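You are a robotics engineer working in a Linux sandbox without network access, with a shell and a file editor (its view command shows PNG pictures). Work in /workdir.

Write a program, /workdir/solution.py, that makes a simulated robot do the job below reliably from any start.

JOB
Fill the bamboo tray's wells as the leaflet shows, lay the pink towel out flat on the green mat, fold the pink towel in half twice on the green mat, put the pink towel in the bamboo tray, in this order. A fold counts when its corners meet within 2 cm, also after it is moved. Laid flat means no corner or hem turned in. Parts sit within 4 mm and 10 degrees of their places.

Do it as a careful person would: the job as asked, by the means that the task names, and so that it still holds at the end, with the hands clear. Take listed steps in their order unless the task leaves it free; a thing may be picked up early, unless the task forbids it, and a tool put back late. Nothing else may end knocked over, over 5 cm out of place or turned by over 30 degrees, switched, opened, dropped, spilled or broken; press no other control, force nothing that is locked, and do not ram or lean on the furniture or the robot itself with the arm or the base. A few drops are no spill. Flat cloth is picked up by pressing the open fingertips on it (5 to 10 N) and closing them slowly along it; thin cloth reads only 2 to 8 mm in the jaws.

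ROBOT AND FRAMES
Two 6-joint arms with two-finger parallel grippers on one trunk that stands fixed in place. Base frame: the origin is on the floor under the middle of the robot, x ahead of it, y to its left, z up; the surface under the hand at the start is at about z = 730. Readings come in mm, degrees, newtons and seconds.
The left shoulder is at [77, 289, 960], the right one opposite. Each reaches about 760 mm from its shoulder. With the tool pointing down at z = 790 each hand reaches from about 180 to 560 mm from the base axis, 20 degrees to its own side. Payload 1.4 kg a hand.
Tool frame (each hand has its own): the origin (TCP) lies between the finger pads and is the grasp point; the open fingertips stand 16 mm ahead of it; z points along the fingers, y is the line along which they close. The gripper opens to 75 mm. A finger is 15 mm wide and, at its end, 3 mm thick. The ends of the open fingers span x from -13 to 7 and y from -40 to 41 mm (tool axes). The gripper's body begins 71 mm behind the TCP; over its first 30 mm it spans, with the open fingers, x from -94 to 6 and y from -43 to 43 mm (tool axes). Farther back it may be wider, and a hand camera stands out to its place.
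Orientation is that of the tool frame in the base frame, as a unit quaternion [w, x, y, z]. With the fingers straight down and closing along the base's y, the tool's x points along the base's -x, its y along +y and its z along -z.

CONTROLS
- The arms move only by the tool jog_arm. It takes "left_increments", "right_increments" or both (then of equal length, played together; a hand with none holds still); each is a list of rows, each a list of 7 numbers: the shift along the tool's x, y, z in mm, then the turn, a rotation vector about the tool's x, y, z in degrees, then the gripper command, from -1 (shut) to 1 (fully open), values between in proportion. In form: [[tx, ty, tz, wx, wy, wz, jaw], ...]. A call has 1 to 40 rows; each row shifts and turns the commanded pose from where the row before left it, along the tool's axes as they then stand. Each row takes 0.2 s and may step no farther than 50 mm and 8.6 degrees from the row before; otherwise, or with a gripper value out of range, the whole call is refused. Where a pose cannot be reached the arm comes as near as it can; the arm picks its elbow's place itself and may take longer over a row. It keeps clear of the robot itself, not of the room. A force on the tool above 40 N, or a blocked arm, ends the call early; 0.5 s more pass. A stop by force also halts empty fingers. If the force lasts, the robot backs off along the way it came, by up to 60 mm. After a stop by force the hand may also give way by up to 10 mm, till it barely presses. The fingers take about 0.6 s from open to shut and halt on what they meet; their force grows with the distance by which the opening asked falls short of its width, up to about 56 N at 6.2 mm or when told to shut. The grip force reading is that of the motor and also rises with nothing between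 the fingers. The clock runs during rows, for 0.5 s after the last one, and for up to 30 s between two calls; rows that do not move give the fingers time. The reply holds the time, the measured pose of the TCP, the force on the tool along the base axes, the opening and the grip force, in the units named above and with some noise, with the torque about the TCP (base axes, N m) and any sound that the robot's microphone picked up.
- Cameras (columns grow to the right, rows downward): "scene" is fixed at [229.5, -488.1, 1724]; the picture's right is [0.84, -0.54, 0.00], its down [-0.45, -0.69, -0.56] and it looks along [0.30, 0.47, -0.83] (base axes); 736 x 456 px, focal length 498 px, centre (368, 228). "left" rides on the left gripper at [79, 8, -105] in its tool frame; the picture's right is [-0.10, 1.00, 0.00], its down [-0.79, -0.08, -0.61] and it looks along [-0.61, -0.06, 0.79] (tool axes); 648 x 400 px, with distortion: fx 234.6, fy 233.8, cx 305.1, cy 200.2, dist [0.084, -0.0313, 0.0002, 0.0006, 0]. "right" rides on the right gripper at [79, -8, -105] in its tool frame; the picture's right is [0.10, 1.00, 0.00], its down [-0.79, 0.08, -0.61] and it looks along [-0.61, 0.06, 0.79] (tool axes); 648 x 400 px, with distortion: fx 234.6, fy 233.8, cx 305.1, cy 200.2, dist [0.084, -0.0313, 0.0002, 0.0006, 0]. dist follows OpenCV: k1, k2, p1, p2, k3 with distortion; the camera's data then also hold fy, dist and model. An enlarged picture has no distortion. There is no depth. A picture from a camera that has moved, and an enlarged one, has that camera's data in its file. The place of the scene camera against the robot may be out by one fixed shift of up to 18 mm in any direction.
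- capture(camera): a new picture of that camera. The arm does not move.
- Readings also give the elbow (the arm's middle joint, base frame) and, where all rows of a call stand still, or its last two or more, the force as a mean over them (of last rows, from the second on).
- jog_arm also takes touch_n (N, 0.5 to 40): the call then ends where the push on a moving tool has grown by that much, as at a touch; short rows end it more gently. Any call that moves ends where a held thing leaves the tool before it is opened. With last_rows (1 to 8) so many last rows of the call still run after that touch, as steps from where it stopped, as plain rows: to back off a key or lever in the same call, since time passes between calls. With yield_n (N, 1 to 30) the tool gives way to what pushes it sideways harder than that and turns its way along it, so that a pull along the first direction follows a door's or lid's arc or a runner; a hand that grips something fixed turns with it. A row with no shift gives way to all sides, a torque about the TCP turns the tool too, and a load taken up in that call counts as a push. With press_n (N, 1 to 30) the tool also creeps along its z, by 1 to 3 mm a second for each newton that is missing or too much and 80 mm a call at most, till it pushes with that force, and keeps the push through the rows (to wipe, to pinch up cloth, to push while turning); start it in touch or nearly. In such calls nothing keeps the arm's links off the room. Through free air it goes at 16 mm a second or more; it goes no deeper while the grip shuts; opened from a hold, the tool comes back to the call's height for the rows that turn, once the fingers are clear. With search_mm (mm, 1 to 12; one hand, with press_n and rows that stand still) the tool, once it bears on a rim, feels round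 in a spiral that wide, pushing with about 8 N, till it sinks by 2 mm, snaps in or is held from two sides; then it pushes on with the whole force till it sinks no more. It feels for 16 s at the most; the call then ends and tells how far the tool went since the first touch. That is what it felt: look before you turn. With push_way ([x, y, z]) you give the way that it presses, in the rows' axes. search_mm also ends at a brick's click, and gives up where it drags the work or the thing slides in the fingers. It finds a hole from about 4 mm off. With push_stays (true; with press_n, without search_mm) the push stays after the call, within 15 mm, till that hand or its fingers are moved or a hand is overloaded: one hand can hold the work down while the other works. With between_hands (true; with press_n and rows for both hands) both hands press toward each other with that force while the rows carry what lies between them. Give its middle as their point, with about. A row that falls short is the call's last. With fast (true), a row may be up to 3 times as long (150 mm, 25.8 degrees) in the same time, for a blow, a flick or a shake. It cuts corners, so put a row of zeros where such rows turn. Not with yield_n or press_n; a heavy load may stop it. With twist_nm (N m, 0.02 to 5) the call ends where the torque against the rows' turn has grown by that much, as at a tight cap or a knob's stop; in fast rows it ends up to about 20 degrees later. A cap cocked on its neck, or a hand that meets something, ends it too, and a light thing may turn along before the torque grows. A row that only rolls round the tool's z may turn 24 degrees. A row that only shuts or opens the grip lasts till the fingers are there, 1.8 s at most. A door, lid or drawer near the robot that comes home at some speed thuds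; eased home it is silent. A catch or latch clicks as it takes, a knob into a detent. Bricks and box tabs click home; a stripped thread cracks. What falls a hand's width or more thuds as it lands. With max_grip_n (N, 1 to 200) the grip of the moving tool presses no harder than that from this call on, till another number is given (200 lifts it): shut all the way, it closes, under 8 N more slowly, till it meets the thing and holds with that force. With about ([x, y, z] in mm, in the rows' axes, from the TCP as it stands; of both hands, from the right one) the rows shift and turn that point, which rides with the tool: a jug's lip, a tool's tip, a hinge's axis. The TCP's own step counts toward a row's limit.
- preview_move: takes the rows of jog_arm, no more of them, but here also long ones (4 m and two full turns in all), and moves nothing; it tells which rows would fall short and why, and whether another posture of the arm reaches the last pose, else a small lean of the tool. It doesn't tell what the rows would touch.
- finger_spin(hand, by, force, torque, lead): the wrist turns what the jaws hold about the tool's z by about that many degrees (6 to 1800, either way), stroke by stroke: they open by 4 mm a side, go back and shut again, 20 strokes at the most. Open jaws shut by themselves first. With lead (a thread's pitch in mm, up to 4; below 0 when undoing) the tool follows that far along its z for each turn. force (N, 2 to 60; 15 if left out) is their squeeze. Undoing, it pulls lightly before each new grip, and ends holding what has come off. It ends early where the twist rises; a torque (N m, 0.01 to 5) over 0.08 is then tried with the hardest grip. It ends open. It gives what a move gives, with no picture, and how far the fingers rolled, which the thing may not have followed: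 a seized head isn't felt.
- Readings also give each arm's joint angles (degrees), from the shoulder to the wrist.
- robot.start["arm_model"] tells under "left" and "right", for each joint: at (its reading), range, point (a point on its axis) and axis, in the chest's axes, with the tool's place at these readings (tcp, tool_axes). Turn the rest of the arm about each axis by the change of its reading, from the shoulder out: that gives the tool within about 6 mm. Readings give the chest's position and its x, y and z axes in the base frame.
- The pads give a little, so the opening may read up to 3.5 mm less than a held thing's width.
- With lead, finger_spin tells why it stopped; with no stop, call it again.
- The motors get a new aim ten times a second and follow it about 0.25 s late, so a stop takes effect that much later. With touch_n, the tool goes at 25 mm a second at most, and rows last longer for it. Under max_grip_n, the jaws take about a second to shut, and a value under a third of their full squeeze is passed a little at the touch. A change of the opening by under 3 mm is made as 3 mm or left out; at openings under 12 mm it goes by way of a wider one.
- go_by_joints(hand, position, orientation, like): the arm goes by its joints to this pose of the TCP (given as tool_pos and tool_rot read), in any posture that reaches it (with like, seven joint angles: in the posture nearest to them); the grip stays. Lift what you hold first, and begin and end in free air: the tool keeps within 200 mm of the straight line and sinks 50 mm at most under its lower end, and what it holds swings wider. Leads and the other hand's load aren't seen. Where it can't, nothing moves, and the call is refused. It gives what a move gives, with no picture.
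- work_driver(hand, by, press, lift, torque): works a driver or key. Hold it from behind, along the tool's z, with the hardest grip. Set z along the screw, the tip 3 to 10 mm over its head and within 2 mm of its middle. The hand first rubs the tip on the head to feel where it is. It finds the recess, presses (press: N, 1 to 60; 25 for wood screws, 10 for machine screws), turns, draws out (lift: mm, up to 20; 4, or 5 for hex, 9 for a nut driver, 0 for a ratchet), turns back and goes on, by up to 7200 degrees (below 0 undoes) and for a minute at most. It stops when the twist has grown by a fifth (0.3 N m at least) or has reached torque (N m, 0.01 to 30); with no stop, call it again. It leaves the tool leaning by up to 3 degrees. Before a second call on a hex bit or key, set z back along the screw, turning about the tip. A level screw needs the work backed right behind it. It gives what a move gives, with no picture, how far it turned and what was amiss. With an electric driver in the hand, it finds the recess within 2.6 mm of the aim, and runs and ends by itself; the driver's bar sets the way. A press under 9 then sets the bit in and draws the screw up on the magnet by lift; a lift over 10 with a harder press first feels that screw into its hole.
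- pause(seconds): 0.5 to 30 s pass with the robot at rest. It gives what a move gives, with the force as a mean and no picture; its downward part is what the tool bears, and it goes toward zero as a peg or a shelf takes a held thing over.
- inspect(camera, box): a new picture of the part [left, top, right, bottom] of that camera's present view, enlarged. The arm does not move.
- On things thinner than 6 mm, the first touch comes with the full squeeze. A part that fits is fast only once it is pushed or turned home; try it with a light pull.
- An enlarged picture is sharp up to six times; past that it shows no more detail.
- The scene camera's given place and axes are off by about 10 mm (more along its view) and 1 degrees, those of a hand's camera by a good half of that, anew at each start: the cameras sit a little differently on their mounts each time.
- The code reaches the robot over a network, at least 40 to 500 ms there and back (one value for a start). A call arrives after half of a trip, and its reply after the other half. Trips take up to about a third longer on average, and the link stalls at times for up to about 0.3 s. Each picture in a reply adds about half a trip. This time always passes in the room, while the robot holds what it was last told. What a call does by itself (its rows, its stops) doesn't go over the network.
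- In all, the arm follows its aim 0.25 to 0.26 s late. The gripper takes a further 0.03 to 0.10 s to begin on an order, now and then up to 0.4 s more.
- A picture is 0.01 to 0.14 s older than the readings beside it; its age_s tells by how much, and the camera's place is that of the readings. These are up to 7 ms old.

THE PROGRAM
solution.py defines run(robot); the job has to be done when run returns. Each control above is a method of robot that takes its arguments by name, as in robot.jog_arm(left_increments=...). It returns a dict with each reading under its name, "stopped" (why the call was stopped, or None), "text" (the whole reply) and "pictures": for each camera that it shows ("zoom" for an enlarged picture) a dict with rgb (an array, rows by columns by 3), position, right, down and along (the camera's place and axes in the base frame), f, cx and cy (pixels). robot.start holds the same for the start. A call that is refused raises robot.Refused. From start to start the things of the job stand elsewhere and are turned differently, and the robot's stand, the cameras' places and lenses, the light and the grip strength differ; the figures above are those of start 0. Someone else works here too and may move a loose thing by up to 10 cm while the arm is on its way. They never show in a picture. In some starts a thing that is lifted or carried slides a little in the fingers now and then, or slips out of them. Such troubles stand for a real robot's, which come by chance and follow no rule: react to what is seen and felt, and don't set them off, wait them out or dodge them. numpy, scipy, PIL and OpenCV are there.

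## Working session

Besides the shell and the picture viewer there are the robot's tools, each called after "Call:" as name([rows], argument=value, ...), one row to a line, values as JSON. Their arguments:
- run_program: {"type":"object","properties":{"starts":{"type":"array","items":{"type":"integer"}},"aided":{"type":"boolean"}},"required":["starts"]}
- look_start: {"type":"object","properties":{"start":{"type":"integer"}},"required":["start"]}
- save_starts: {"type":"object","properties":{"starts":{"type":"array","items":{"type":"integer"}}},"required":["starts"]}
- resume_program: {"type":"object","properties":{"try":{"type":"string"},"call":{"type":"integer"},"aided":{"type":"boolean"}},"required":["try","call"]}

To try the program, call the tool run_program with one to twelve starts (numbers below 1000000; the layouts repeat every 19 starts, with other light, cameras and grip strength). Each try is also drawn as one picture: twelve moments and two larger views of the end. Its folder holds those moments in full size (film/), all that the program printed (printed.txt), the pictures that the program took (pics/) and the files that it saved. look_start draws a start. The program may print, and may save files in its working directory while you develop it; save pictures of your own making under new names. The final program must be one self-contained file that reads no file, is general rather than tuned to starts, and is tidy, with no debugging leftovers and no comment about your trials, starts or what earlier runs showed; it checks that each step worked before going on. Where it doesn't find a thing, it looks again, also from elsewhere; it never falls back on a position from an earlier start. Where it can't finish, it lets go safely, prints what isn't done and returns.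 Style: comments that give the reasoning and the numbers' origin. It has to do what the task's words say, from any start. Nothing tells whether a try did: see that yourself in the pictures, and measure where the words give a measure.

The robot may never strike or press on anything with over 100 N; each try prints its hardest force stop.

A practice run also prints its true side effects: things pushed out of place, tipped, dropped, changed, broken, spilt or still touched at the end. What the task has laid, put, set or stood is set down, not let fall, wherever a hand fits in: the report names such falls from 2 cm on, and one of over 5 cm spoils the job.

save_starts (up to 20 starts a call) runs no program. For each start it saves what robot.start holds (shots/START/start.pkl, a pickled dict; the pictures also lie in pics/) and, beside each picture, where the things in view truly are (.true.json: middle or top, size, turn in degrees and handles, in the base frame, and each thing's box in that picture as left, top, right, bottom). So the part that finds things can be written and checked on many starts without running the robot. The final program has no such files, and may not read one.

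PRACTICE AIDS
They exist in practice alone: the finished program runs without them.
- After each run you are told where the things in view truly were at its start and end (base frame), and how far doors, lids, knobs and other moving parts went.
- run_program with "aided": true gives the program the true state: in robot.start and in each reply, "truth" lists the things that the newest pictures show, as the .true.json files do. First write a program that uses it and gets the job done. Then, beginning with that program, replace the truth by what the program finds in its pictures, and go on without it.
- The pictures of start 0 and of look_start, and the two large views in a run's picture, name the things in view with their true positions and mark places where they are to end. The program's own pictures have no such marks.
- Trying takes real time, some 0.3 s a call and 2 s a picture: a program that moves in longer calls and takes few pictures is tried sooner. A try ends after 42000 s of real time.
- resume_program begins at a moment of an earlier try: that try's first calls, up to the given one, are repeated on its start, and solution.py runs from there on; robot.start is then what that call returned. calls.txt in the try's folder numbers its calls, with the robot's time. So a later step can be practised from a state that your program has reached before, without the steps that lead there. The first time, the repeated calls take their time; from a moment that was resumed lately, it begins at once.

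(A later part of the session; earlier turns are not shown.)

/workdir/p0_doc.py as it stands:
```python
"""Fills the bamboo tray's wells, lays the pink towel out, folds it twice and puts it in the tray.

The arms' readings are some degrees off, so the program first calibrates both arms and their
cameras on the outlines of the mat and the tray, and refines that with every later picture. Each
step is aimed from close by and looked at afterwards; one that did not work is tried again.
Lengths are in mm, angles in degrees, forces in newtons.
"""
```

```bash
cd /workdir; sed -n 278,412p p6_cloth.py
```

```text
            and bring(rig, way((far - 5, 262, 0), (far - 70, 232, 0), (105, 115, 0), (45, 42, 12), (15, 16, 18)),
                      130, rest=1)):
        return let_go(rig, HANDS, 40)
    # If one corner has slipped out, the other is brought to the middle, away from the tray.
    for hand in HANDS:
        if holds_cloth(rig, hand) and not holds_cloth(rig, other(hand)):
            note("SLIPPED", other(hand))  # DEV
            rig.travel({other(hand): rest_pose(other(hand))})
            carry(rig, {hand: [(to_base(work, (130, 0, MAT_Z + 300)), attitude(work[2]))]}, 130)


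class Spreader:
    """Works toward a flat towel, a move at a time."""

    def __init__(self, rig):
        self.rig = rig
        self.missed = []  # where pinches have come up empty
        self.best = 0.0  # the most of the towel's area that has lain open since it last hung
        self.idle = 0  # how many moves in a row have not added to that
        self.outward = None  # the side from which it was last spread
        self.towed = False

    def move(self, cloth, work, doubled):
        """Both hands spread the towel if they can take the ends of a long hem. If they cannot, or
        if that leads nowhere, it is shaken out; a heap is towed, but only once, as more would just
        crumple it. `doubled` tells that the far side is known to be a crease."""
        share = cloth.area / (TOWEL_LONG * TOWEL_SHORT)
        self.idle = 0 if share > self.best + 0.05 else self.idle + 1
        self.best = max(self.best, share)
        if self.idle >= (5 if share > 0.8 else 2) or not self._spread(cloth, work, share > 0.8, doubled):
            self.best, self.outward = 0.0, None
            if (share < 0.34 and not self.towed) or not self._shake(cloth, work):
                self._tow(cloth, work)

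    def _doubt(self, *tips):
        return 25 * sum(length(tip.point - point) < 30 for tip in tips for point in self.missed)

    def _spread(self, cloth, work, nearly_flat, doubled):
        rig, hems, options = self.rig, long_hems(cloth), []
        for score, *tips in hems[:4]:
            way = tips[0].point - tips[1].point
            if score > max(-75, hems[0][0] - 70 - 60 * doubled) and length(way) > 320 and abs(bearing(way) - 90) < 70:
                outward = np.cross(way, cloth.outline.mean(0) - tips[1].point)[2] > 0
                # An edge that has just been held in vain had a doubled corner in the jaws, unless it
                # is a crease. Some way from such a corner the layers have parted.
                again = outward == self.outward and not nearly_flat
                plans, insets = zip(*[plan_hem_end(rig, hand, cloth, tip, -SIDE[hand] * way, outward,
                                                   (27, 50, 75, 100)[3 * (again and tip.square < 0.5):])
                                      for hand, tip in zip(HANDS, tips)])
                note("PAIR", score, *[tip.point for tip in tips], outward, [p.cost for p in plans], insets)  # DEV
                cost = sum(plan.cost for plan in plans)
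                # Laid outward, the towel comes to lie flat twice as often. But where a side has
                # brought no gain, it may be a crease and not a hem.
                if cost < 140:
                    options.append((cost / 2 - score + self._doubt(*tips) + (150 if doubled else -20) * outward
                                    + 100 * (self.idle % 2 and outward == self.outward), tips, plans, outward, insets))
        if not options:
            return False
        _, tips, plans, outward, insets = min(options, key=lambda option: option[0])
        rig.travel({"right": rest_pose("right")})
        for tip, plan in zip(tips, plans):
            # The narrowest bite that holds is the likeliest to hold one layer only.
            if not any(pinch(rig, cloth, plan, opening, 8, 70) for opening in (34, 44, 54)):
                self.missed.append(tip.point)
                return True
        self.outward, self.missed = outward, []
        spread(rig, work, outward, insets)
        return True

    def _shake(self, cloth, work):
        """Hung by any point, the towel falls open, and laid down it trails a true corner. Hung by
        that, it often shows a long hem. A corner is sharp and sticks far out. False if the left hand
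        can reach none."""
        rig, middle = self.rig, cloth.outline.mean(0)
        options = [(tip.blunt + self._doubt(tip) - 0.3 * length(tip.point - middle) - 0.1 * tip.point[1]
                    + plan.cost / 2, tip, plan, outward)
                   for tip in cloth.tips() for outward in (False, True)
                   for plan in [plan_tip(rig, "left", tip, outward)]]
        cost, tip, plan, outward = min(options, key=lambda option: option[0], default=[math.inf] * 4)
        if cost == math.inf:
            return False
        # From the mat's left end it is laid to the right, by its diagonal's length if that leaves
        # the corner well clear of the tray.
        left = min(330, MAT_HALF[1] - 30 - from_base(rig.calibration.mat, at_height(work, 0))[1])
        goals = to_base(work, [(45, left - v, MAT_Z) for v in range(470, 300, -10)])
        goal = next((goal for goal in goals if tray_gap(rig, [goal]) > 90), goals[-1])
        tail = to_base(work, (130 + min(100, 2 * length(goal - goals[0])), left, MAT_Z))
        note("SHAKE", plan.point, outward, goal, tail)  # DEV
        rig.travel({"right": rest_pose("right")})
        if pinch_tip(rig, cloth, tip, plan, (32, 40, 56)):
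            self.missed = []
            hang_and_lay(rig, "left", (plan.point + tail) / 2 + 290 * Z, 480, tail, goal, work[2])
        else:
            self.missed.append(tip.point)
        return True

    def _tow(self, cloth, work):
        """A heap is pulled out by a sharp tip on the robot's side, which need not cross the rest.
        The tip should go a long way, and straight away from the heap."""
        rig, middle, options = self.rig, cloth.outline.mean(0), []
        inset = np.clip(170 - from_base(work, middle)[0], 40, 120)
        for tip, (hand, side) in itertools.product(cloth.tips(), (("right", -1), ("left", -1), ("left", 1))):
            goal = tow_goal(rig, hand, tip.point, work, side, inset)
            cost = (3 * (tip.blunt + tip.angle) + 10 * (tip.point[0] + self._doubt(tip))
                    + max(0, 340 - length(goal - tip.point))**2 / 300 + 25 * (hand == "left") + 25 * (side > 0)
                    - 70 * unit(goal - tip.point) @ unit(tip.point - middle))
            if not near_other(hand, tip.point):
                options += [(cost + plan.cost / 2, tip, plan, goal)
                            for plan in (plan_tip(rig, hand, tip, outward) for outward in (False, True))]
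        cost, tip, plan, goal = min(options, key=lambda option: option[0], default=[math.inf] * 4)
        if cost == math.inf:
            raise Trouble("no hand can reach a corner of the towel")
        note("TOW", plan.hand, plan.point, goal, bearing(-plan.axes[:, 0]))  # DEV
        rig.travel({other(plan.hand): rest_pose(other(plan.hand))})
        if pinch_tip(rig, cloth, tip, plan, (40, 56)) and raise_cloth(rig, [plan.hand], 40):
            self.towed = True
            tow(rig, plan.hand, goal, work)
        else:
            self.missed.append(tip.point)


# ---------------------------------------------------------------------------------------------
# Folding it and putting it away
# ---------------------------------------------------------------------------------------------

def fold_along(rig, cloth, sheet, work):
    """The first fold. Each hand pinches the middle of a short hem; lifted, the halves hang side by
    side, and they are laid down away from the robot. False if the hands cannot reach the hems."""
    def middle(picture, point):
        """An error here counts twice in the fold, so the hem is measured again from close by."""
        ends = [hem_seen(picture, rig.calibration.mat, point, side * sheet.across, 8) for side in (1, -1)]
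        note("HEM", [end and (end[0] - point) @ sheet.across for end in ends])  # DEV
        whole = all(ends) and abs(length(ends[0][0] - ends[1][0]) - TOWEL_SHORT) < 16
        return (ends[0][0] + ends[1][0]) / 2 if whole else point, 0
```

```bash
cd /workdir; cat p5_towel.py; cat p9_run.py; cat build.py
```

```text
# ---------------------------------------------------------------------------------------------
# Seeing the towel
# ---------------------------------------------------------------------------------------------

TOWEL_LONG, TOWEL_SHORT = 418.0, 276.0  # measured on the towel lying flat
LAYER = 6.0  # what each layer adds to the folded towel's height

Tip = collections.namedtuple("Tip", "index point inward angle blunt sides square")


def glares(rgb):
    return (rgb[..., 0] > 240) & (rgb[..., 2] >= rgb[..., 1])


def shows_towel(rgb):
    return (is_pink(rgb) > 0.3) | glares(rgb)


def sort_cloth(picture, points, mat):
    """Masks of the points that show the towel's pink, bare ground, glare on the mat (which only
    the towel is bright enough for), and anything at all."""
    view = picture.colours(points) * ~behind_beam(points, picture.place)[..., None]
    u, v, _ = from_base(mat, points).transpose(2, 0, 1)
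    glare = glares(view) & (in_box(u, v, MAT_HALF[0] - 15, MAT_HALF[1] - 15) > 0)
    pale = ndimage.binary_erosion((is_pale(view) > 0.7) & (is_pink(view) < 0.1) & ~glare,
                                  iterations=2)  # blurred edges are pale too, but thin
    bare = (is_mat(view) > 0.6) | (is_wood(view) > 0.8) | pale
    return np.array([is_pink(view) > 0.3, bare, glare, view.max(-1) > 8])


def hem_seen(picture, mat, point, outward, spread):
    """Where a picture from close by shows the towel to end `outward` of a point on it, and which
    way is truly outward there. A line is fitted to its edge over `spread` mm to either side; where
    that edge is hidden, the result is None."""
    sideways, aside, steps = np.cross(Z, outward), np.linspace(-spread, spread, 15), np.arange(0, 170, 0.5)
    points = at_height(point, MAT_Z + LAYER - 1) + aside[:, None, None] * sideways + steps[:, None] * outward
    pink, bare, glare, seen = sort_cloth(picture, points, mat)
    cloth, beyond = (ndimage.binary_opening(mask, np.ones((1, 5))) for mask in (pink | glare, bare))
    ends = (steps * (cloth & (beyond.cumsum(1) == 0))).max(1)
    # What follows the edge may be too shadowed to tell, but it must not be the hand itself.
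    clear = (ends > 0) & (seen & (abs(steps - ends[:, None] - 6) < 3)).any(1)
    if clear.sum() < 8:
        return None
    slope, distance = stats.theilslopes(ends[clear], aside[clear], method="joint")[:2]
    return point + distance * outward, unit(outward - slope * sideways)


def corner_seen(picture, mat, corner, outward, hem):
    """Measures a corner that is known to about a centimetre. Its hem runs the way `hem` and faces
    `outward`. Gives the corner and that way anew, or as they were if an edge is hidden."""
    end = hem_seen(picture, mat, corner - 20 * outward + 45 * hem, outward, 32)
    side = hem_seen(picture, mat, corner - 20 * outward + 28 * hem, -hem, 8)
    if end is None or side is None or end[1] @ outward < 0.95:
        return corner, hem
    hem = unit(hem - (hem @ end[1]) * end[1])
    return end[0] + (side[0] - end[0]) @ hem * hem, hem


def evenly(line, step):
    """A closed line, smoothed a little and with its points `step` apart."""
    line = ndimage.gaussian_filter1d(line, 1.0, axis=0, mode="wrap")
    line = np.vstack([line, line[:1]])
    along = np.r_[0, np.cumsum(length(np.diff(line, axis=0)))]
    return np.stack([np.interp(np.arange(0, along[-1], step), along, k) for k in line.T], 1)


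class Cloth:
    """The towel's footprint at the height z: what some picture shows pink and none shows bare,
    so that several views carve away what a heap's height adds to each."""

    def __init__(self, pictures, mat, z):
        plan = Plan(mat[:2] - (350, 490), mat[:2] + (350, 490), 2)
        points = plan.points(z)
        pink, bare, glare, seen = np.any([sort_cloth(p, points, mat) for p in pictures], 0)
        labels, count = ndimage.label(ndimage.binary_opening((pink | glare) & ~bare, np.ones((3, 3))))
        self.area, self.z, self.mat = 0.0, z, mat.copy()
        if not count:
            return
        mask = labels == 1 + np.argmax(ndimage.sum(pink, labels, range(1, count + 1)))
        mask = ndimage.binary_fill_holes(ndimage.binary_closing(mask, np.ones((3, 3))))
        contour = max(cv2.findContours(np.uint8(mask), cv2.RETR_EXTERNAL, cv2.CHAIN_APPROX_NONE)[0],
                      key=len)[:, 0]
        self.area = mask.sum() * plan.cell**2
        self.whole = (ndimage.binary_dilation(mask, iterations=3) & ~mask & ~seen).sum() < 12
        self.outline = evenly(points[contour[:, 1], contour[:, 0]], 2.0)

    def tips(self):
        """Where the outline comes to a point, judged over 30 mm to either side. `blunt` is the
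        angle over 10 mm: about 110 degrees for a true corner, and more for a rounded fold."""
        line = self.outline
        before, after, *close = (unit(np.roll(line, k, 0) - line) for k in (15, -15, 5, -5))
        inward = unit(before + after)
        angle, blunt = (np.degrees(np.arccos(np.clip((a * b).sum(1), -1, 1)))
                        for a, b in ((before, after), close))
        blunt = ndimage.minimum_filter1d(blunt, 5, mode="wrap")
        winding = np.cross(line, np.roll(line, -1, 0))[:, 2].sum()
        angle[np.cross(after, before)[:, 2] * winding < 0] = 180  # a notch is no tip
        sharpest = (angle == ndimage.minimum_filter1d(angle, 21, mode="wrap")) & (angle < 140)
        tips = []
        for k in np.flatnonzero(sharpest):
            # A corner that lies out has two straight hems, 80 mm long at least, at a right angle.
            hems = [line.take(k + way * np.arange(5, 41), 0, mode="wrap") for way in (-1, 1)]
            sides = [unit(hem[-1] - hem[0]) for hem in hems]
            bow = max(abs(np.cross(hem - hem[0], side)[:, 2]).max() for hem, side in zip(hems, sides))
            square = ramp(abs(sides[0] @ sides[1]), 0.4, 0.15) * ramp(bow, 8, 3)
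            tips.append(Tip(k, line[k], inward[k], angle[k], blunt[k], sides, square))
        return tips

    def shift_seen(self, picture, point, radius, expected=0 * Z):
        """How far off a picture from close by shows the outline around a point to be, the nearest
        parts counting most; None if no shift within 25 mm of the expected one makes it fit."""
        plan, most = Plan(point[:2] - radius, point[:2] + radius + 0.5, 1), 25
        pink, bare, _, _ = sort_cloth(picture, plan.points(self.z), self.mat)
        votes = (1.0 * pink - bare) / (1 + (2.5 * length(plan.xy - point[:2]) / radius) ** 4)
        inside = np.full(np.array(votes.shape) + 2 * most, -1, np.float32)
        cv2.fillPoly(inside, [np.int32(((self.outline + expected)[:, :2] - plan.low + most)[:, ::-1].round())], 1)
        misfit = (abs(votes).sum() - cv2.matchTemplate(inside, np.float32(votes), cv2.TM_CCORR)) / 2
        shifts = most - np.indices(misfit.shape).transpose(1, 2, 0)
        best = np.unravel_index(np.argmin(misfit + min(4, radius / 20) * length(shifts)), misfit.shape)
        note("shift", shifts[best], misfit[best] / radius, abs(votes).sum() / radius**2)  # DEV
        fits = misfit[best] < 14 * radius and abs(shifts[best]).max() < most
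        return vec(*shifts[best], 0) + expected if fits else None


class Sheet:
    """The four sides that fit a Cloth's outline best; dragging bows a hem by a centimetre, so
    long sides are parabolas. `along` is the direction of the longer two that is nearest to a given
    way; `across` points to the right of it. corners[a][b] is at the end -along (a = 0) or +along
    (a = 1), and on the side -across or +across."""

    def __init__(self, cloth, way):
        _, (first, second), angle = cv2.minAreaRect(np.float32(cloth.outline[:, :2]))
        along = toward(angle + 90 * (second > first))
        along *= 1 if along @ way > 0 else -1
        axes = np.stack([along, np.cross(along, Z)])
        local = cloth.outline @ axes.T
        low, high = local.min(0), local.max(0)
        local, half = (local - (low + high) / 2), (high - low) / 2
        nearest = np.argmin(half - abs(local), 1)
        sides, self.waviness = {}, 0.0
        for k, side in itertools.product((0, 1), (0, 1)):
            some = local[(nearest == k) & ((local[:, k] > 0) == side) & (abs(local[:, 1 - k]) < half[1 - k] - 20)]
            sides[k, side] = np.poly1d(np.polyfit(some[:, 1 - k], some[:, k], 1 + (half[1 - k] > 120))
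                                       if len(some) > 10 else 0)
            self.waviness = max([self.waviness, *abs(sides[k, side](some[:, 1 - k]) - some[:, k])])
        self.corners = np.zeros((2, 2, 3))
        for a, b in itertools.product((0, 1), (0, 1)):
            meet = vec(0, 0)
            for k in (0, 1) * 3:
                meet[k] = np.clip(sides[k, (a, b)[k]](meet[1 - k]), -half[k] - 30, half[k] + 30)
            self.corners[a, b] = ((low + high) / 2 + meet) @ axes + MAT_Z * Z
        self.middle = self.corners.mean((0, 1))
        self.lengths = length(self.corners[1] - self.corners[0])
        self.widths = length(self.corners[:, 1] - self.corners[:, 0])
        self.along = unit((self.corners[1] - self.corners[0]).sum(0))
        self.across = np.cross(self.along, Z)
        # A corner that is turned in leaves a gap between the outline and where its sides meet.
        self.gaps = length((cloth.outline[:, None, None] - self.corners)[..., :2]).min(0)

    def measures(self, lengths, widths, gap):
        """Whether both long and both short sides lie within these bounds and no corner is missing."""
        return (all(lengths[0] < side < lengths[1] for side in self.lengths)
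                and all(widths[0] < side < widths[1] for side in self.widths)
                and max(self.gaps.max(), self.waviness) < gap)


def long_hems(cloth):
    """Pairs of tips, the left one first, by how likely they are the ends of a long hem: about as
    far apart as that hem is long, with the outline running straight from one to the other, and
    best of all square corners whose sides point at each other. A likely pair scores over -50."""
    def likelihood(pair):
        way = pair[0].point - pair[1].point
        first, last = sorted(tip.index for tip in pair)
        aside = np.roll(abs(np.cross(cloth.outline - pair[0].point, unit(way))[:, 2]), -first)
        bow = min(aside[:last - first].max(), aside[last - first:].max())
        score = -max(0.7 * (TOWEL_LONG - 10 - length(way)), 2.5 * (length(way) - TOWEL_LONG - 10), 0)
        score -= 1.5 * max(bow - 20, 0)
        for tip in pair:
            aligned = max(abs(side @ unit(way)) for side in tip.sides)
            score += 40 * tip.square * ramp(aligned, 0.85, 0.97) - max(tip.angle - 100, 0) / 2
        return score

    pairs = itertools.combinations(sorted(cloth.tips(), key=lambda tip: -tip.point[1]), 2)
    return sorted(((likelihood(pair), *pair) for pair in pairs), key=lambda entry: -entry[0])


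def see_towel(rig, expected, layers=1):
    """Looks at the towel where it is expected, from at least two sides and until all of its
    outline has been seen. If it is not there, the whole mat is searched."""
    mat, pictures = rig.calibration.mat, []
    thirds = [to_base(mat, [(u - 60, v + dv, MAT_Z) for u in (-200, 0, 150) for dv in (-150, 150)])
              for v in (250, -250, 0)]
    for _ in range(7):
        pictures.append(look_over(rig, expected, pictures))
        cloth = Cloth(pictures, rig.calibration.mat, MAT_Z + min(layers * LAYER - 1, 16))
        if cloth.area > 0.08 * TOWEL_LONG * TOWEL_SHORT:
            expected = cloth.outline[::15]
            if cloth.whole and len(pictures) >= 2 + (layers == 1 and cloth.area < 0.4 * TOWEL_LONG * TOWEL_SHORT):
                keep("cloth", pictures[-1], outline=cloth.outline, tips=[tuple(t)[1:] for t in cloth.tips()], area=cloth.area)  # DEV
                return cloth
        elif thirds:
            expected = thirds.pop(0)
    raise Trouble("the towel cannot be seen whole")


def corners_apart(rig, packet, floor):
    """How far apart the four corners of the towel are that lies folded twice on this floor. From
    above, its top layer is a smooth face that no sharp edge crosses. That layer goes the longest way
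    round the folds, so its corner is the innermost; the farthest one shows in the outline beyond it."""
    out, aside = np.mgrid[-50:22:0.25, -50:22:0.25]
    points = (at_height(packet.corners[1, 0], floor + 4 * LAYER)
              + out[..., None] * packet.along - aside[..., None] * packet.across)
    frame = points[::287, ::287].reshape(4, 3)
    whole = look_over(rig, frame, backs=range(0, 250, 25), heights=(260,))
    picture = rig.close_up(whole, frame, 3)
    _KEPT[-1].update(tag="gap", packet=packet.corners, along=packet.along, floor=floor)  # DEV
    # Glare leaves green unsaturated the longest. A shadow's edge is as steep blurred as it is
    # unblurred, and so drops out of the difference.
    light = np.log(picture.colours(points)[..., 1] + 10)
    sharp = np.hypot(*(ndimage.gaussian_filter(light, np.roll((1.5, 6), k), np.roll((1, 0), k))
                       - ndimage.gaussian_filter(light, np.roll((4, 6), k), np.roll((1, 0), k))
                       for k in (0, 1)))
    top, low = (ndimage.binary_opening(shows_towel(cv2.GaussianBlur(picture.colours(level), (0, 0), 1.5)),
                                       iterations=3) for level in (points, points - 2 * LAYER * Z))
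    if not top[:80, :80].any():
        return math.inf
    smooth = top & (sharp < 3.5 * np.median(sharp[top]))
    labels, _ = ndimage.label(ndimage.binary_erosion(smooth, iterations=2, border_value=1))
    face = labels == 1 + np.bincount(labels[:80, :80].ravel(), minlength=2)[1:].argmax()
    corner = np.unravel_index(np.argmax(np.where(face, out + aside, -np.inf)), face.shape)
    out, aside = out - out[corner], aside - aside[corner]
    note("GAP", (np.hypot(out, aside) * (low & (out >= 0) & (aside >= 0))).max() - 3.5)  # DEV
    # The blur ends the face 2.5 mm short of either hem.
    return (np.hypot(out, aside) * (low & (out >= 0) & (aside >= 0))).max() - 3.5


# ---------------------------------------------------------------------------------------------
# The job
# ---------------------------------------------------------------------------------------------

def run(robot):
    rig = Rig(robot)
    rig = make_rig(robot)  # DEV
    left_to_do = "the wells are not all filled, and the towel is not folded and in the tray"
    try:
        pictures = survey(rig)
        heap = Cloth(pictures, rig.calibration.mat, MAT_Z + LAYER)
        fill_wells(rig)
        left_to_do = "the towel is not folded and in the tray"
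        rig.standing = [(0, WELL_V, 100, 20)]
        apart = fold_towel(rig, heap.outline[::15] if heap.area
                           else circle(at_height(heap.mat, MAT_Z), 200, 12)[:, 0])
        print("The job is done." if apart <= 20 else
              f"Not done: the towel is in the tray, but its corners are {apart:.0f} mm apart.")
    except (Trouble, robot.Refused) as trouble:
        note(_tb.format_exc())  # DEV
        print(f"Not done: {left_to_do} ({trouble}).")
    try:
        release(rig)
        rig.travel({hand: rest_pose(hand) for hand in HANDS}, {hand: FULL_OPENING for hand in HANDS})
    except (Trouble, robot.Refused) as trouble:
        print(f"The hands could not be brought to rest ({trouble}).")
import sys,glob,re
mode=sys.argv[1] if len(sys.argv)>1 else 'dev'
parts=sorted(glob.glob('p[1-8]_*.py'))
body=''.join(open(p).read() for p in parts)
if mode=='final':
    src=open('p0_doc.py').read()+body+open('p9_run.py').read()
    src=''.join(l for l in src.splitlines(True) if not l.rstrip().endswith('# DEV'))
else:
    src=open('devhead.py').read()+body+open('exphead.py').read()+open('p9_run.py' if mode=='dev' else mode).read()
    src+='''
_run=run
def run(robot):
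    try: _run(robot)
    except Exception as e: note(_tb.format_exc()); print('EXC',repr(e)[:200])
    finally: finish()
'''
open('solution.py','w').write(src); compile(src,'solution.py','exec')
open('lib.py','w').write('def note(*a):\n    if VERBOSE[0]: print(*a)\nVERBOSE=[0]\ndef keep(*a,**k): pass\n'+body)
```

```bash
cd /workdir; cat exphead.py; cat devhead.py
```

```text
def corners(): return truth('pink towel','own_corners')
def tw(tag):
    if not _D['truth']: return
    C=corners(); note('TOWEL',tag,C.round().astype(int).tolist(),truth('pink towel','lies_open'),'top',truth('pink towel','top_z'),'sides',[int(length(C[i]-C[(i+1)%4])) for i in range(4)],[int(length(C[i]-C[i+2])) for i in range(2)])
def shot(rig,tag,P=None,rad=330):
    scene(rig,tag,corners().mean(0) if P is None else P,rad); tw(tag)
def ccal(rig): return to_base(rig.calibration.mat,corners()-at_height(truth('green mat','top'),0))
def own(rig,hand,tag): keep(tag,rig.snap(hand,(145,50,465,250)))
def park(rig,h): rig.travel({h:mirrored(h,(330,300,1230),0,45,0)})
NAMES=['base coat bottle','colour coat bottle','gloss coat bottle','nail oil bottle','sanding block']
USE_TRUTH=[False]
def dev_in_tray(rig,name):
    """true place of a thing, carried over to the calibration's frame by way of the tray"""
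    T=truth('bamboo tray'); tp=vec(T[0],T[1],float(truth('bamboo tray','yaw')))
    for t in _D['truth']:
        if t['name']=='bamboo tray' and 'centre' in t: tp[2]=t['yaw']
    return to_base(rig.calibration.tray,from_base(tp,truth(name)))
def dev_spots(rig,spots,first=0):
    if not _D['truth'] or any(truth(n) is None for n in NAMES): return spots
    tr=[dev_in_tray(rig,n)-37*Z for n in NAMES[first:first+len(spots)]]
    note('SPOTERR',[((f-t)[:2].round().astype(int).tolist(),round(float(s),2)) for (f,s),t in zip(spots,tr)])
    return [(at_height(t,ground_at(rig.calibration.tray,t)),1) for t in tr] if USE_TRUTH[0] else spots
def dev_held(rig,held,tag,number=None,look=False):
    f=held.foot(); s=''; t=''
    if number is not None: s=(f-well_of(rig.calibration,number))@turn(Z*rig.calibration.tray[2])
    if look and _D['truth']:
        n=NAMES[PARTS.index(held.part)]
        t=('true centre-model',(dev_in_tray(rig,n)-37*Z-f)@rig.pose(held.hand)[1],'tilt',truth(n,'tilt'))
    note('HELD',tag,'w',rig.width[held.hand],held.foot_in_tool if tag=='gripped' else s,'F',rig.reply.get(held.hand+'_ft_force'),*t)
def variant(**d):
    L=open('/workdir/queue.txt').read().strip().split('\n'); open('/workdir/queue.txt','w').write('\n'.join(L[1:]))
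    v=eval('dict('+L[0]+')'); note('VAR',v); d.update(v); return type('V',(),d)
def old(rig): rig.calibration.empty_wells=set(range(5)); rig.standing=[(0,0,*TRAY_HALF)]
def quad(tag,ref=0,order=(0,3,2,1),way=Y):
    """corners from bottom to top: (along way, across, height)"""
    C=corners(); s=np.cross(way,Z); P=C[:,:2]; mx=max(length(P[i]-P[j]) for i in range(4) for j in range(4))
    note('Q',tag,*[(int(round((C[k]-C[ref])@way)),int(round((C[k]-C[ref])@s)),int(C[k][2]-730)) for k in order],'max',int(round(mx)),'ref',C[ref][:2].round())
def dev_quad(tag,way):
    if not _D['truth']: return
    C=corners(); o=np.argsort(C[:,2]); s=np.cross(way,Z); P=C[:,:2]; mx=max(length(P[i]-P[j]) for i in range(4) for j in range(4))
    note('Q',tag,*[(int(round((C[k]-C[o[0]])@way)),int(round((C[k]-C[o[0]])@s)),int(C[k][2]-730)) for k in o],'max',int(round(mx)))
def dev_pinch(rig,hand,tag,p):
    s=''
    if tag=="shut": keep(tag,rig.snap(hand),tip=tip_of(rig,hand),width=rig.width[hand])
    if _D['truth'] and tag!='above':
        C=ccal(rig); t=tip_of(rig,hand); A=rig.pose(hand)[1]; h=unit(at_height(-A[:,0],0))
        for k in np.argsort(length(C-t))[:2]:
            if length(C[k]-t)<170: s+=f' c{k}'+str(vec((C[k]-t)@h,(C[k]-t)@np.cross(Z,h),C[k][2]-730).round())
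    if tag!='above': note('PINCH',hand,tag,tip_of(rig,hand)-p,'w',rig.width[hand],s)
def dev_hang(rig):
    for hand in HANDS:
        keep('hang',rig.snap(hand),tip=tip_of(rig,hand),width=rig.width[hand])
    if not _D['truth']: return True
    for hand in HANDS:
        C=ccal(rig); t=tip_of(rig,hand)
        note('HANG',hand,*[f'c{k}'+str((C[k]-t).round())+f' {length(C[k]-t):.0f}' for k in np.argsort(length(C-t))[:2]])
    return True
def dev_sheet(rig,done,cloth,sh):
    note('SHEET',done,'area',int(cloth.area/1000),'L',sh.lengths.round(),'W',sh.widths.round(),'gaps',sh.gaps.ravel().round(),'wav',round(float(sh.waviness),1),'mid',sh.middle[:2].round(),'dir',round(bearing(sh.along)))
    if not _D['truth']: return
    tw('seen'); C=corners()
    if done==1:
        for k in np.argsort(C[:,2])[:4]:
            j=min((j for j in range(4) if j!=k),key=lambda j:length(C[j]-C[k]))
            if (C[j][2],j)>(C[k][2],k): note('F1',round(float((C[j]-C[k])@sh.along)),round(float((C[j]-C[k])@sh.across)))
    if done>=2: dev_quad('seen',sh.along)
def dev_look(rig,tag,along,hand='left'):
    if _D['truth']: keep(tag,rig.snap(hand),tip=tip_of(rig,hand),width=rig.width[hand]); dev_quad(tag,along)
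def dev_end(rig,strip,guess,seen,swing):
    if not _D['truth']: return
    C=ccal(rig); A=np.stack([strip.along,strip.across]).T; _KEPT[-1].update(tag='end',tip=tip_of(rig,'left'),width=rig.width['left'])
    note('END','drag',(strip.corners[1,0]-seen)@strip.along,'w',rig.width['left'],'seen-guess',(seen-guess)@A,'swing',swing,'true-seen',[((C[k]-seen)@A).round() for k in np.argsort(C[:,2])[:2]])
def qpinch(rig,hand,point,axes,opening,force):
    rig.travel({hand: tip_pose(point + 60 * Z, axes)}, {hand: opening})
    above = tip_pose(point + (18 + 10 * abs(axes[2, 0]) + opening / 2 * abs(axes[2, 1])) * Z, axes)
    rig.move({hand: [above]}, 120, {hand: opening}); rig.settle({hand: above}, within=1.5, tries=2)
    for _ in range(4):
        before = tip_of(rig, hand)[2]
        press_down(rig, hand, force, [opening] * 8)
        if tip_of(rig, hand)[2] > before - 1.5 or tip_of(rig, hand)[2] < MAT_Z + 2: break
    openings = np.linspace(opening, 0, 9)[1:]
    while len(openings) and not press_down(rig, hand, force, openings):
        openings = openings[1:][openings[1:] < rig.width[hand] - 2]
def dev_regrip(rig,hand,force):
    g=lambda:(rig.width[hand],rig.reply[hand+'_gripper_force'])
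    if rig.width[hand]<1 or g()[1]>30: return
    a=g(); rig.grip({hand:0},max_grip_n=45); b=g(); c=None
    if b[1]<30:
        rig.grip({hand:0},max_grip_n=200); press_down(rig,hand,force,[14,0,0]); c=g()
    note('REGRIP',a,b,c)
def dev_fold(rig,tag):
    if not _D['truth']: return True
    C=ccal(rig); s=''
    for h in HANDS:
        t=tip_of(rig,h); ks=[k for k in range(4) if (C[k][1]>C[:,1].mean())==(h=='left')]
        if tag=='hang': _D[h]=sorted(ks,key=lambda k:length(C[k]-t))
        a,b=_D[h]; s+=f' | {h[0]} w{rig.width[h]} '+(f'held{(C[a]-t).round()} ' if tag in('hang','down') else '')+(f'top-bot {(C[a]-C[b])[:2].round()} z{C[a][2]-730:.0f},{C[b][2]-730:.0f}' if tag in('down','free') else f'low{(C[b]-730*Z).round()}')
    note('FOLD',tag,s)
    if hasattr(rig,'scene0') and tag in _D.get('show',()): scene(rig,tag,at_height(C.mean(0),780),300)
    return True
def dev_below(rig,below):
    if _D['truth']: note('BELOW',*[None if below[h] is None else (below[h]-ccal(rig)[_D[h][1]]).round() for h in HANDS])
def dev_span(rig,tag):
    note('SPAN',tag,length(tip_of(rig,'left')-tip_of(rig,'right')),*[(rig.width[h],rig.reply[h+'_gripper_force'],rig.reply[h+'_ft_force'][1]) for h in HANDS]); tw(tag); return True
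def dev_f1(rig,tag):
    note('LEAN',*[round(float(np.degrees(np.arcsin(-rig.pose(h)[1][0,2])))) for h in HANDS])

def eye_pose(rig,hand,eye,target):
    m,ma=rig.calibration.camera_in_tool(hand); best=None
    for h,p,r in itertools.product(range(-180,180,15),range(-30,51,10),(0,-20,20,-40,40)):
        A=attitude(h,p,r); P=eye-A@m; l=(target-eye)@A@ma
        if l[2]<=0: continue
        ac,dn=l[0]/l[2],l[1]/l[2]
        if abs(ac)>0.9 or not -0.62<dn<-0.3 or (P+A@TIP)[2]<MAT_Z+45: continue
        c=abs(ac)*30+abs(p)/2+abs(r)/2+abs(wrap(h-bearing(-rig.pose(hand)[1][:,0])))/10
        if (best is None or c<best[0]) and rig.room(hand,P,A)>1: best=c,P,A
    return best and best[1:]
def dev_views(rig,corner,along,floor):
    corner=at_height(corner,floor+12); across=np.cross(along,Z); d=unit(along-across); corner=corner-8*d
    for tag,out,up in (('T',30,230),('M',75,225),('B',130,220)):
        opts=[(h,eye_pose(rig,h,corner+out*d+up*Z,corner)) for h in (HANDS if floor==MAT_Z else HANDS[::-1]) if not near_other(h,corner)]
        opts=[o for o in opts if o[1] is not None]
        if not opts: note('noview',tag); continue
        hand,pose=opts[0]
        rig.travel({hand:pose,other(hand):rest_pose(other(hand))},{hand:75},rest=2)
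        p=rig.look(hand); _KEPT[-1].update(tag='v'+tag,along=along)
        pts=[corner+a*along+b*across+z*Z for a in(-55,28) for b in(-28,55) for z in(-12,14)]
        rig.close_up(p,pts,2); _KEPT[-1].update(tag='z'+tag,along=along,floor=floor,corner=corner)
def dev_apart(rig,sheet,floor,moves_left):
    dev_views(rig,sheet.corners[1,0],sheet.along,floor)
    P=corners()[:,:2]; m=max(length(a-b) for a in P for b in P); note('GAP',m)
    if floor>MAT_Z and FORCE[0]>0 and moves_left>=12: FORCE[0]-=1; return 30
    return m
def last_cloth(run,call,rig):
    K=_pk.load(open(f'/workdir/runs/{run}/kept.pkl','rb')); d=[k for k in K if k['tag']=='cloth' and k['n']<=call][-1]
    c=Cloth.__new__(Cloth); c.outline=d['outline']; c.area=d['area']; c.z=d['outline'][0,2]; c.mat=rig.calibration.mat.copy(); return c
def layers(): 
    if 'order' not in _D: _D['order']=np.argsort(corners()[:,2])
    return _D['order']
def lq(tag,way):
    C=corners(); o=layers(); s=np.cross(way,Z); P=C[:,:2]; mx=max(length(P[i]-P[j]) for i in range(4) for j in range(4))
    note('Q',tag,*[(int(round((C[k]-C[o[0]])@way)),int(round((C[k]-C[o[0]])@s)),int(C[k][2]-730)) for k in o],'max',int(round(mx)))

import random as _rnd
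_R=_rnd.SystemRandom(); FORCE=[1]
import pickle as _pk, time as _time, os as _os, traceback as _tb, copy as _copy
import numpy as _np
_np.set_printoptions(suppress=True, linewidth=200, precision=1)
_LOG=open('log.txt','w'); _KEPT=[]; _STATES={}; _D={'n':0,'t':0,'truth':None,'rig':None,'t0':_time.time()}
def note(*a):
    _LOG.write(f"#{_D['n']} {_D['t']:.0f}s "+' '.join(str(round(x,1)) if isinstance(x,float) else str(x) for x in a)+'\n'); _LOG.flush()
def keep(tag,picture,**extra):
    d={k:v for k,v in picture.__dict__.items() if k!='rgb'}
    d.update(extra); d.update(tag=tag,n=_D['n'],truth=_D['truth'],rgb=picture.rgb.round().astype('uint8'))
    import cv2
    d['rgb']=cv2.imencode('.png',d['rgb'])[1]
    if _D['rig'] is not None: d['state']=_D['rig'].calibration.state.copy()
    _KEPT.append(d)
def truth(name,key='centre'):
    for t in _D['truth'] or []:
        if t['name']==name and key in t: return _np.array(t[key])
class Proxy:
    def __init__(s,robot): s._r=robot; s.start=robot.start; s.Refused=robot.Refused; _D['truth']=robot.start.get('truth')
    def __getattr__(s,name):
        f=getattr(s._r,name)
        def call(**k):
            if _D['rig'] is not None:
                _STATES[_D['n']]=_copy.deepcopy({a:b for a,b in _D['rig'].__dict__.items() if a not in('robot','reply','calibration')}|{'cal':_D['rig'].calibration.__dict__})
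            _D['n']+=1; r=f(**k); _D['t']=r.get('t',_D['t'])
            if r.get('truth'):
                old={(t['name'],'centre' in t):t for t in _D['truth'] or []}; old.update({(t['name'],'centre' in t):t for t in r['truth']}); _D['truth']=list(old.values())
            if name not in('capture','inspect'):
                extra=[l[:170] for l in r['text'].split('\n') if not l.startswith(('left_','right_','chest','t:','right joints','left joints'))]
                hs=[h for h in('left','right') if h+'_increments' in k]
                note('  jog',len(k.get(hs[0]+'_increments')) if hs else name,{a:b for a,b in k.items() if 'incr' not in a} or '',*[f"{h[0]} {r[h+'_tool_pos']} F{r[h+'_ft_force']} w{r[h+'_width']} g{r[h+'_gripper_force']}" for h in hs],extra or '')
            return r
        return call
def scene(rig,tag='scene',P=None,rad=300):
    if P is None: d=rig.robot.capture(camera='scene')['pictures']['scene']; rig.scene0={k:v for k,v in d.items() if k!='rgb'}
    else:
        c=rig.scene0; dd=_np.array(P,float)-c['position']; z=dd@c['along']; u=c['cx']+c['f']*(dd@c['right'])/z; v=c['cy']+c['f']*(dd@c['down'])/z; r=c['f']*rad/z
        u=min(max(u,20),716); v=min(max(v,20),436)
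        d=rig.robot.inspect(camera='scene',box=[int(x) for x in(max(0,u-r),max(0,v-r*.62),min(736,u+r),min(456,v+r*.62))])['pictures']['zoom']
    keep(tag,Picture(d))
def make_rig(robot,resume=None):
    robot=Proxy(robot)
    if resume is None:
        rig=Rig(robot); rig.scene0={k:v for k,v in robot.start['pictures']['scene'].items() if k!='rgb'}
    else:
        st=_pk.load(open(f'/workdir/runs/{resume[0]}/states.pkl','rb'))[resume[1]]
        rig=Rig.__new__(Rig); rig.calibration=Calibration.__new__(Calibration); rig.calibration.__dict__.update(st.pop('cal')); rig.__dict__.update(st); rig.robot=robot; _D['n']=resume[1]
        rig._read(robot.start); rig.aim=dict(rig.joints)
    _D['rig']=rig; return rig
def finish():
    if _D['rig'] is not None: _STATES[_D['n']]=_copy.deepcopy({a:b for a,b in _D['rig'].__dict__.items() if a not in('robot','reply','calibration')}|{'cal':_D['rig'].calibration.__dict__})
    note('real time',_time.time()-_D['t0']); _pk.dump(_KEPT,open('kept.pkl','wb')); _pk.dump(_STATES,open('states.pkl','wb'))
```

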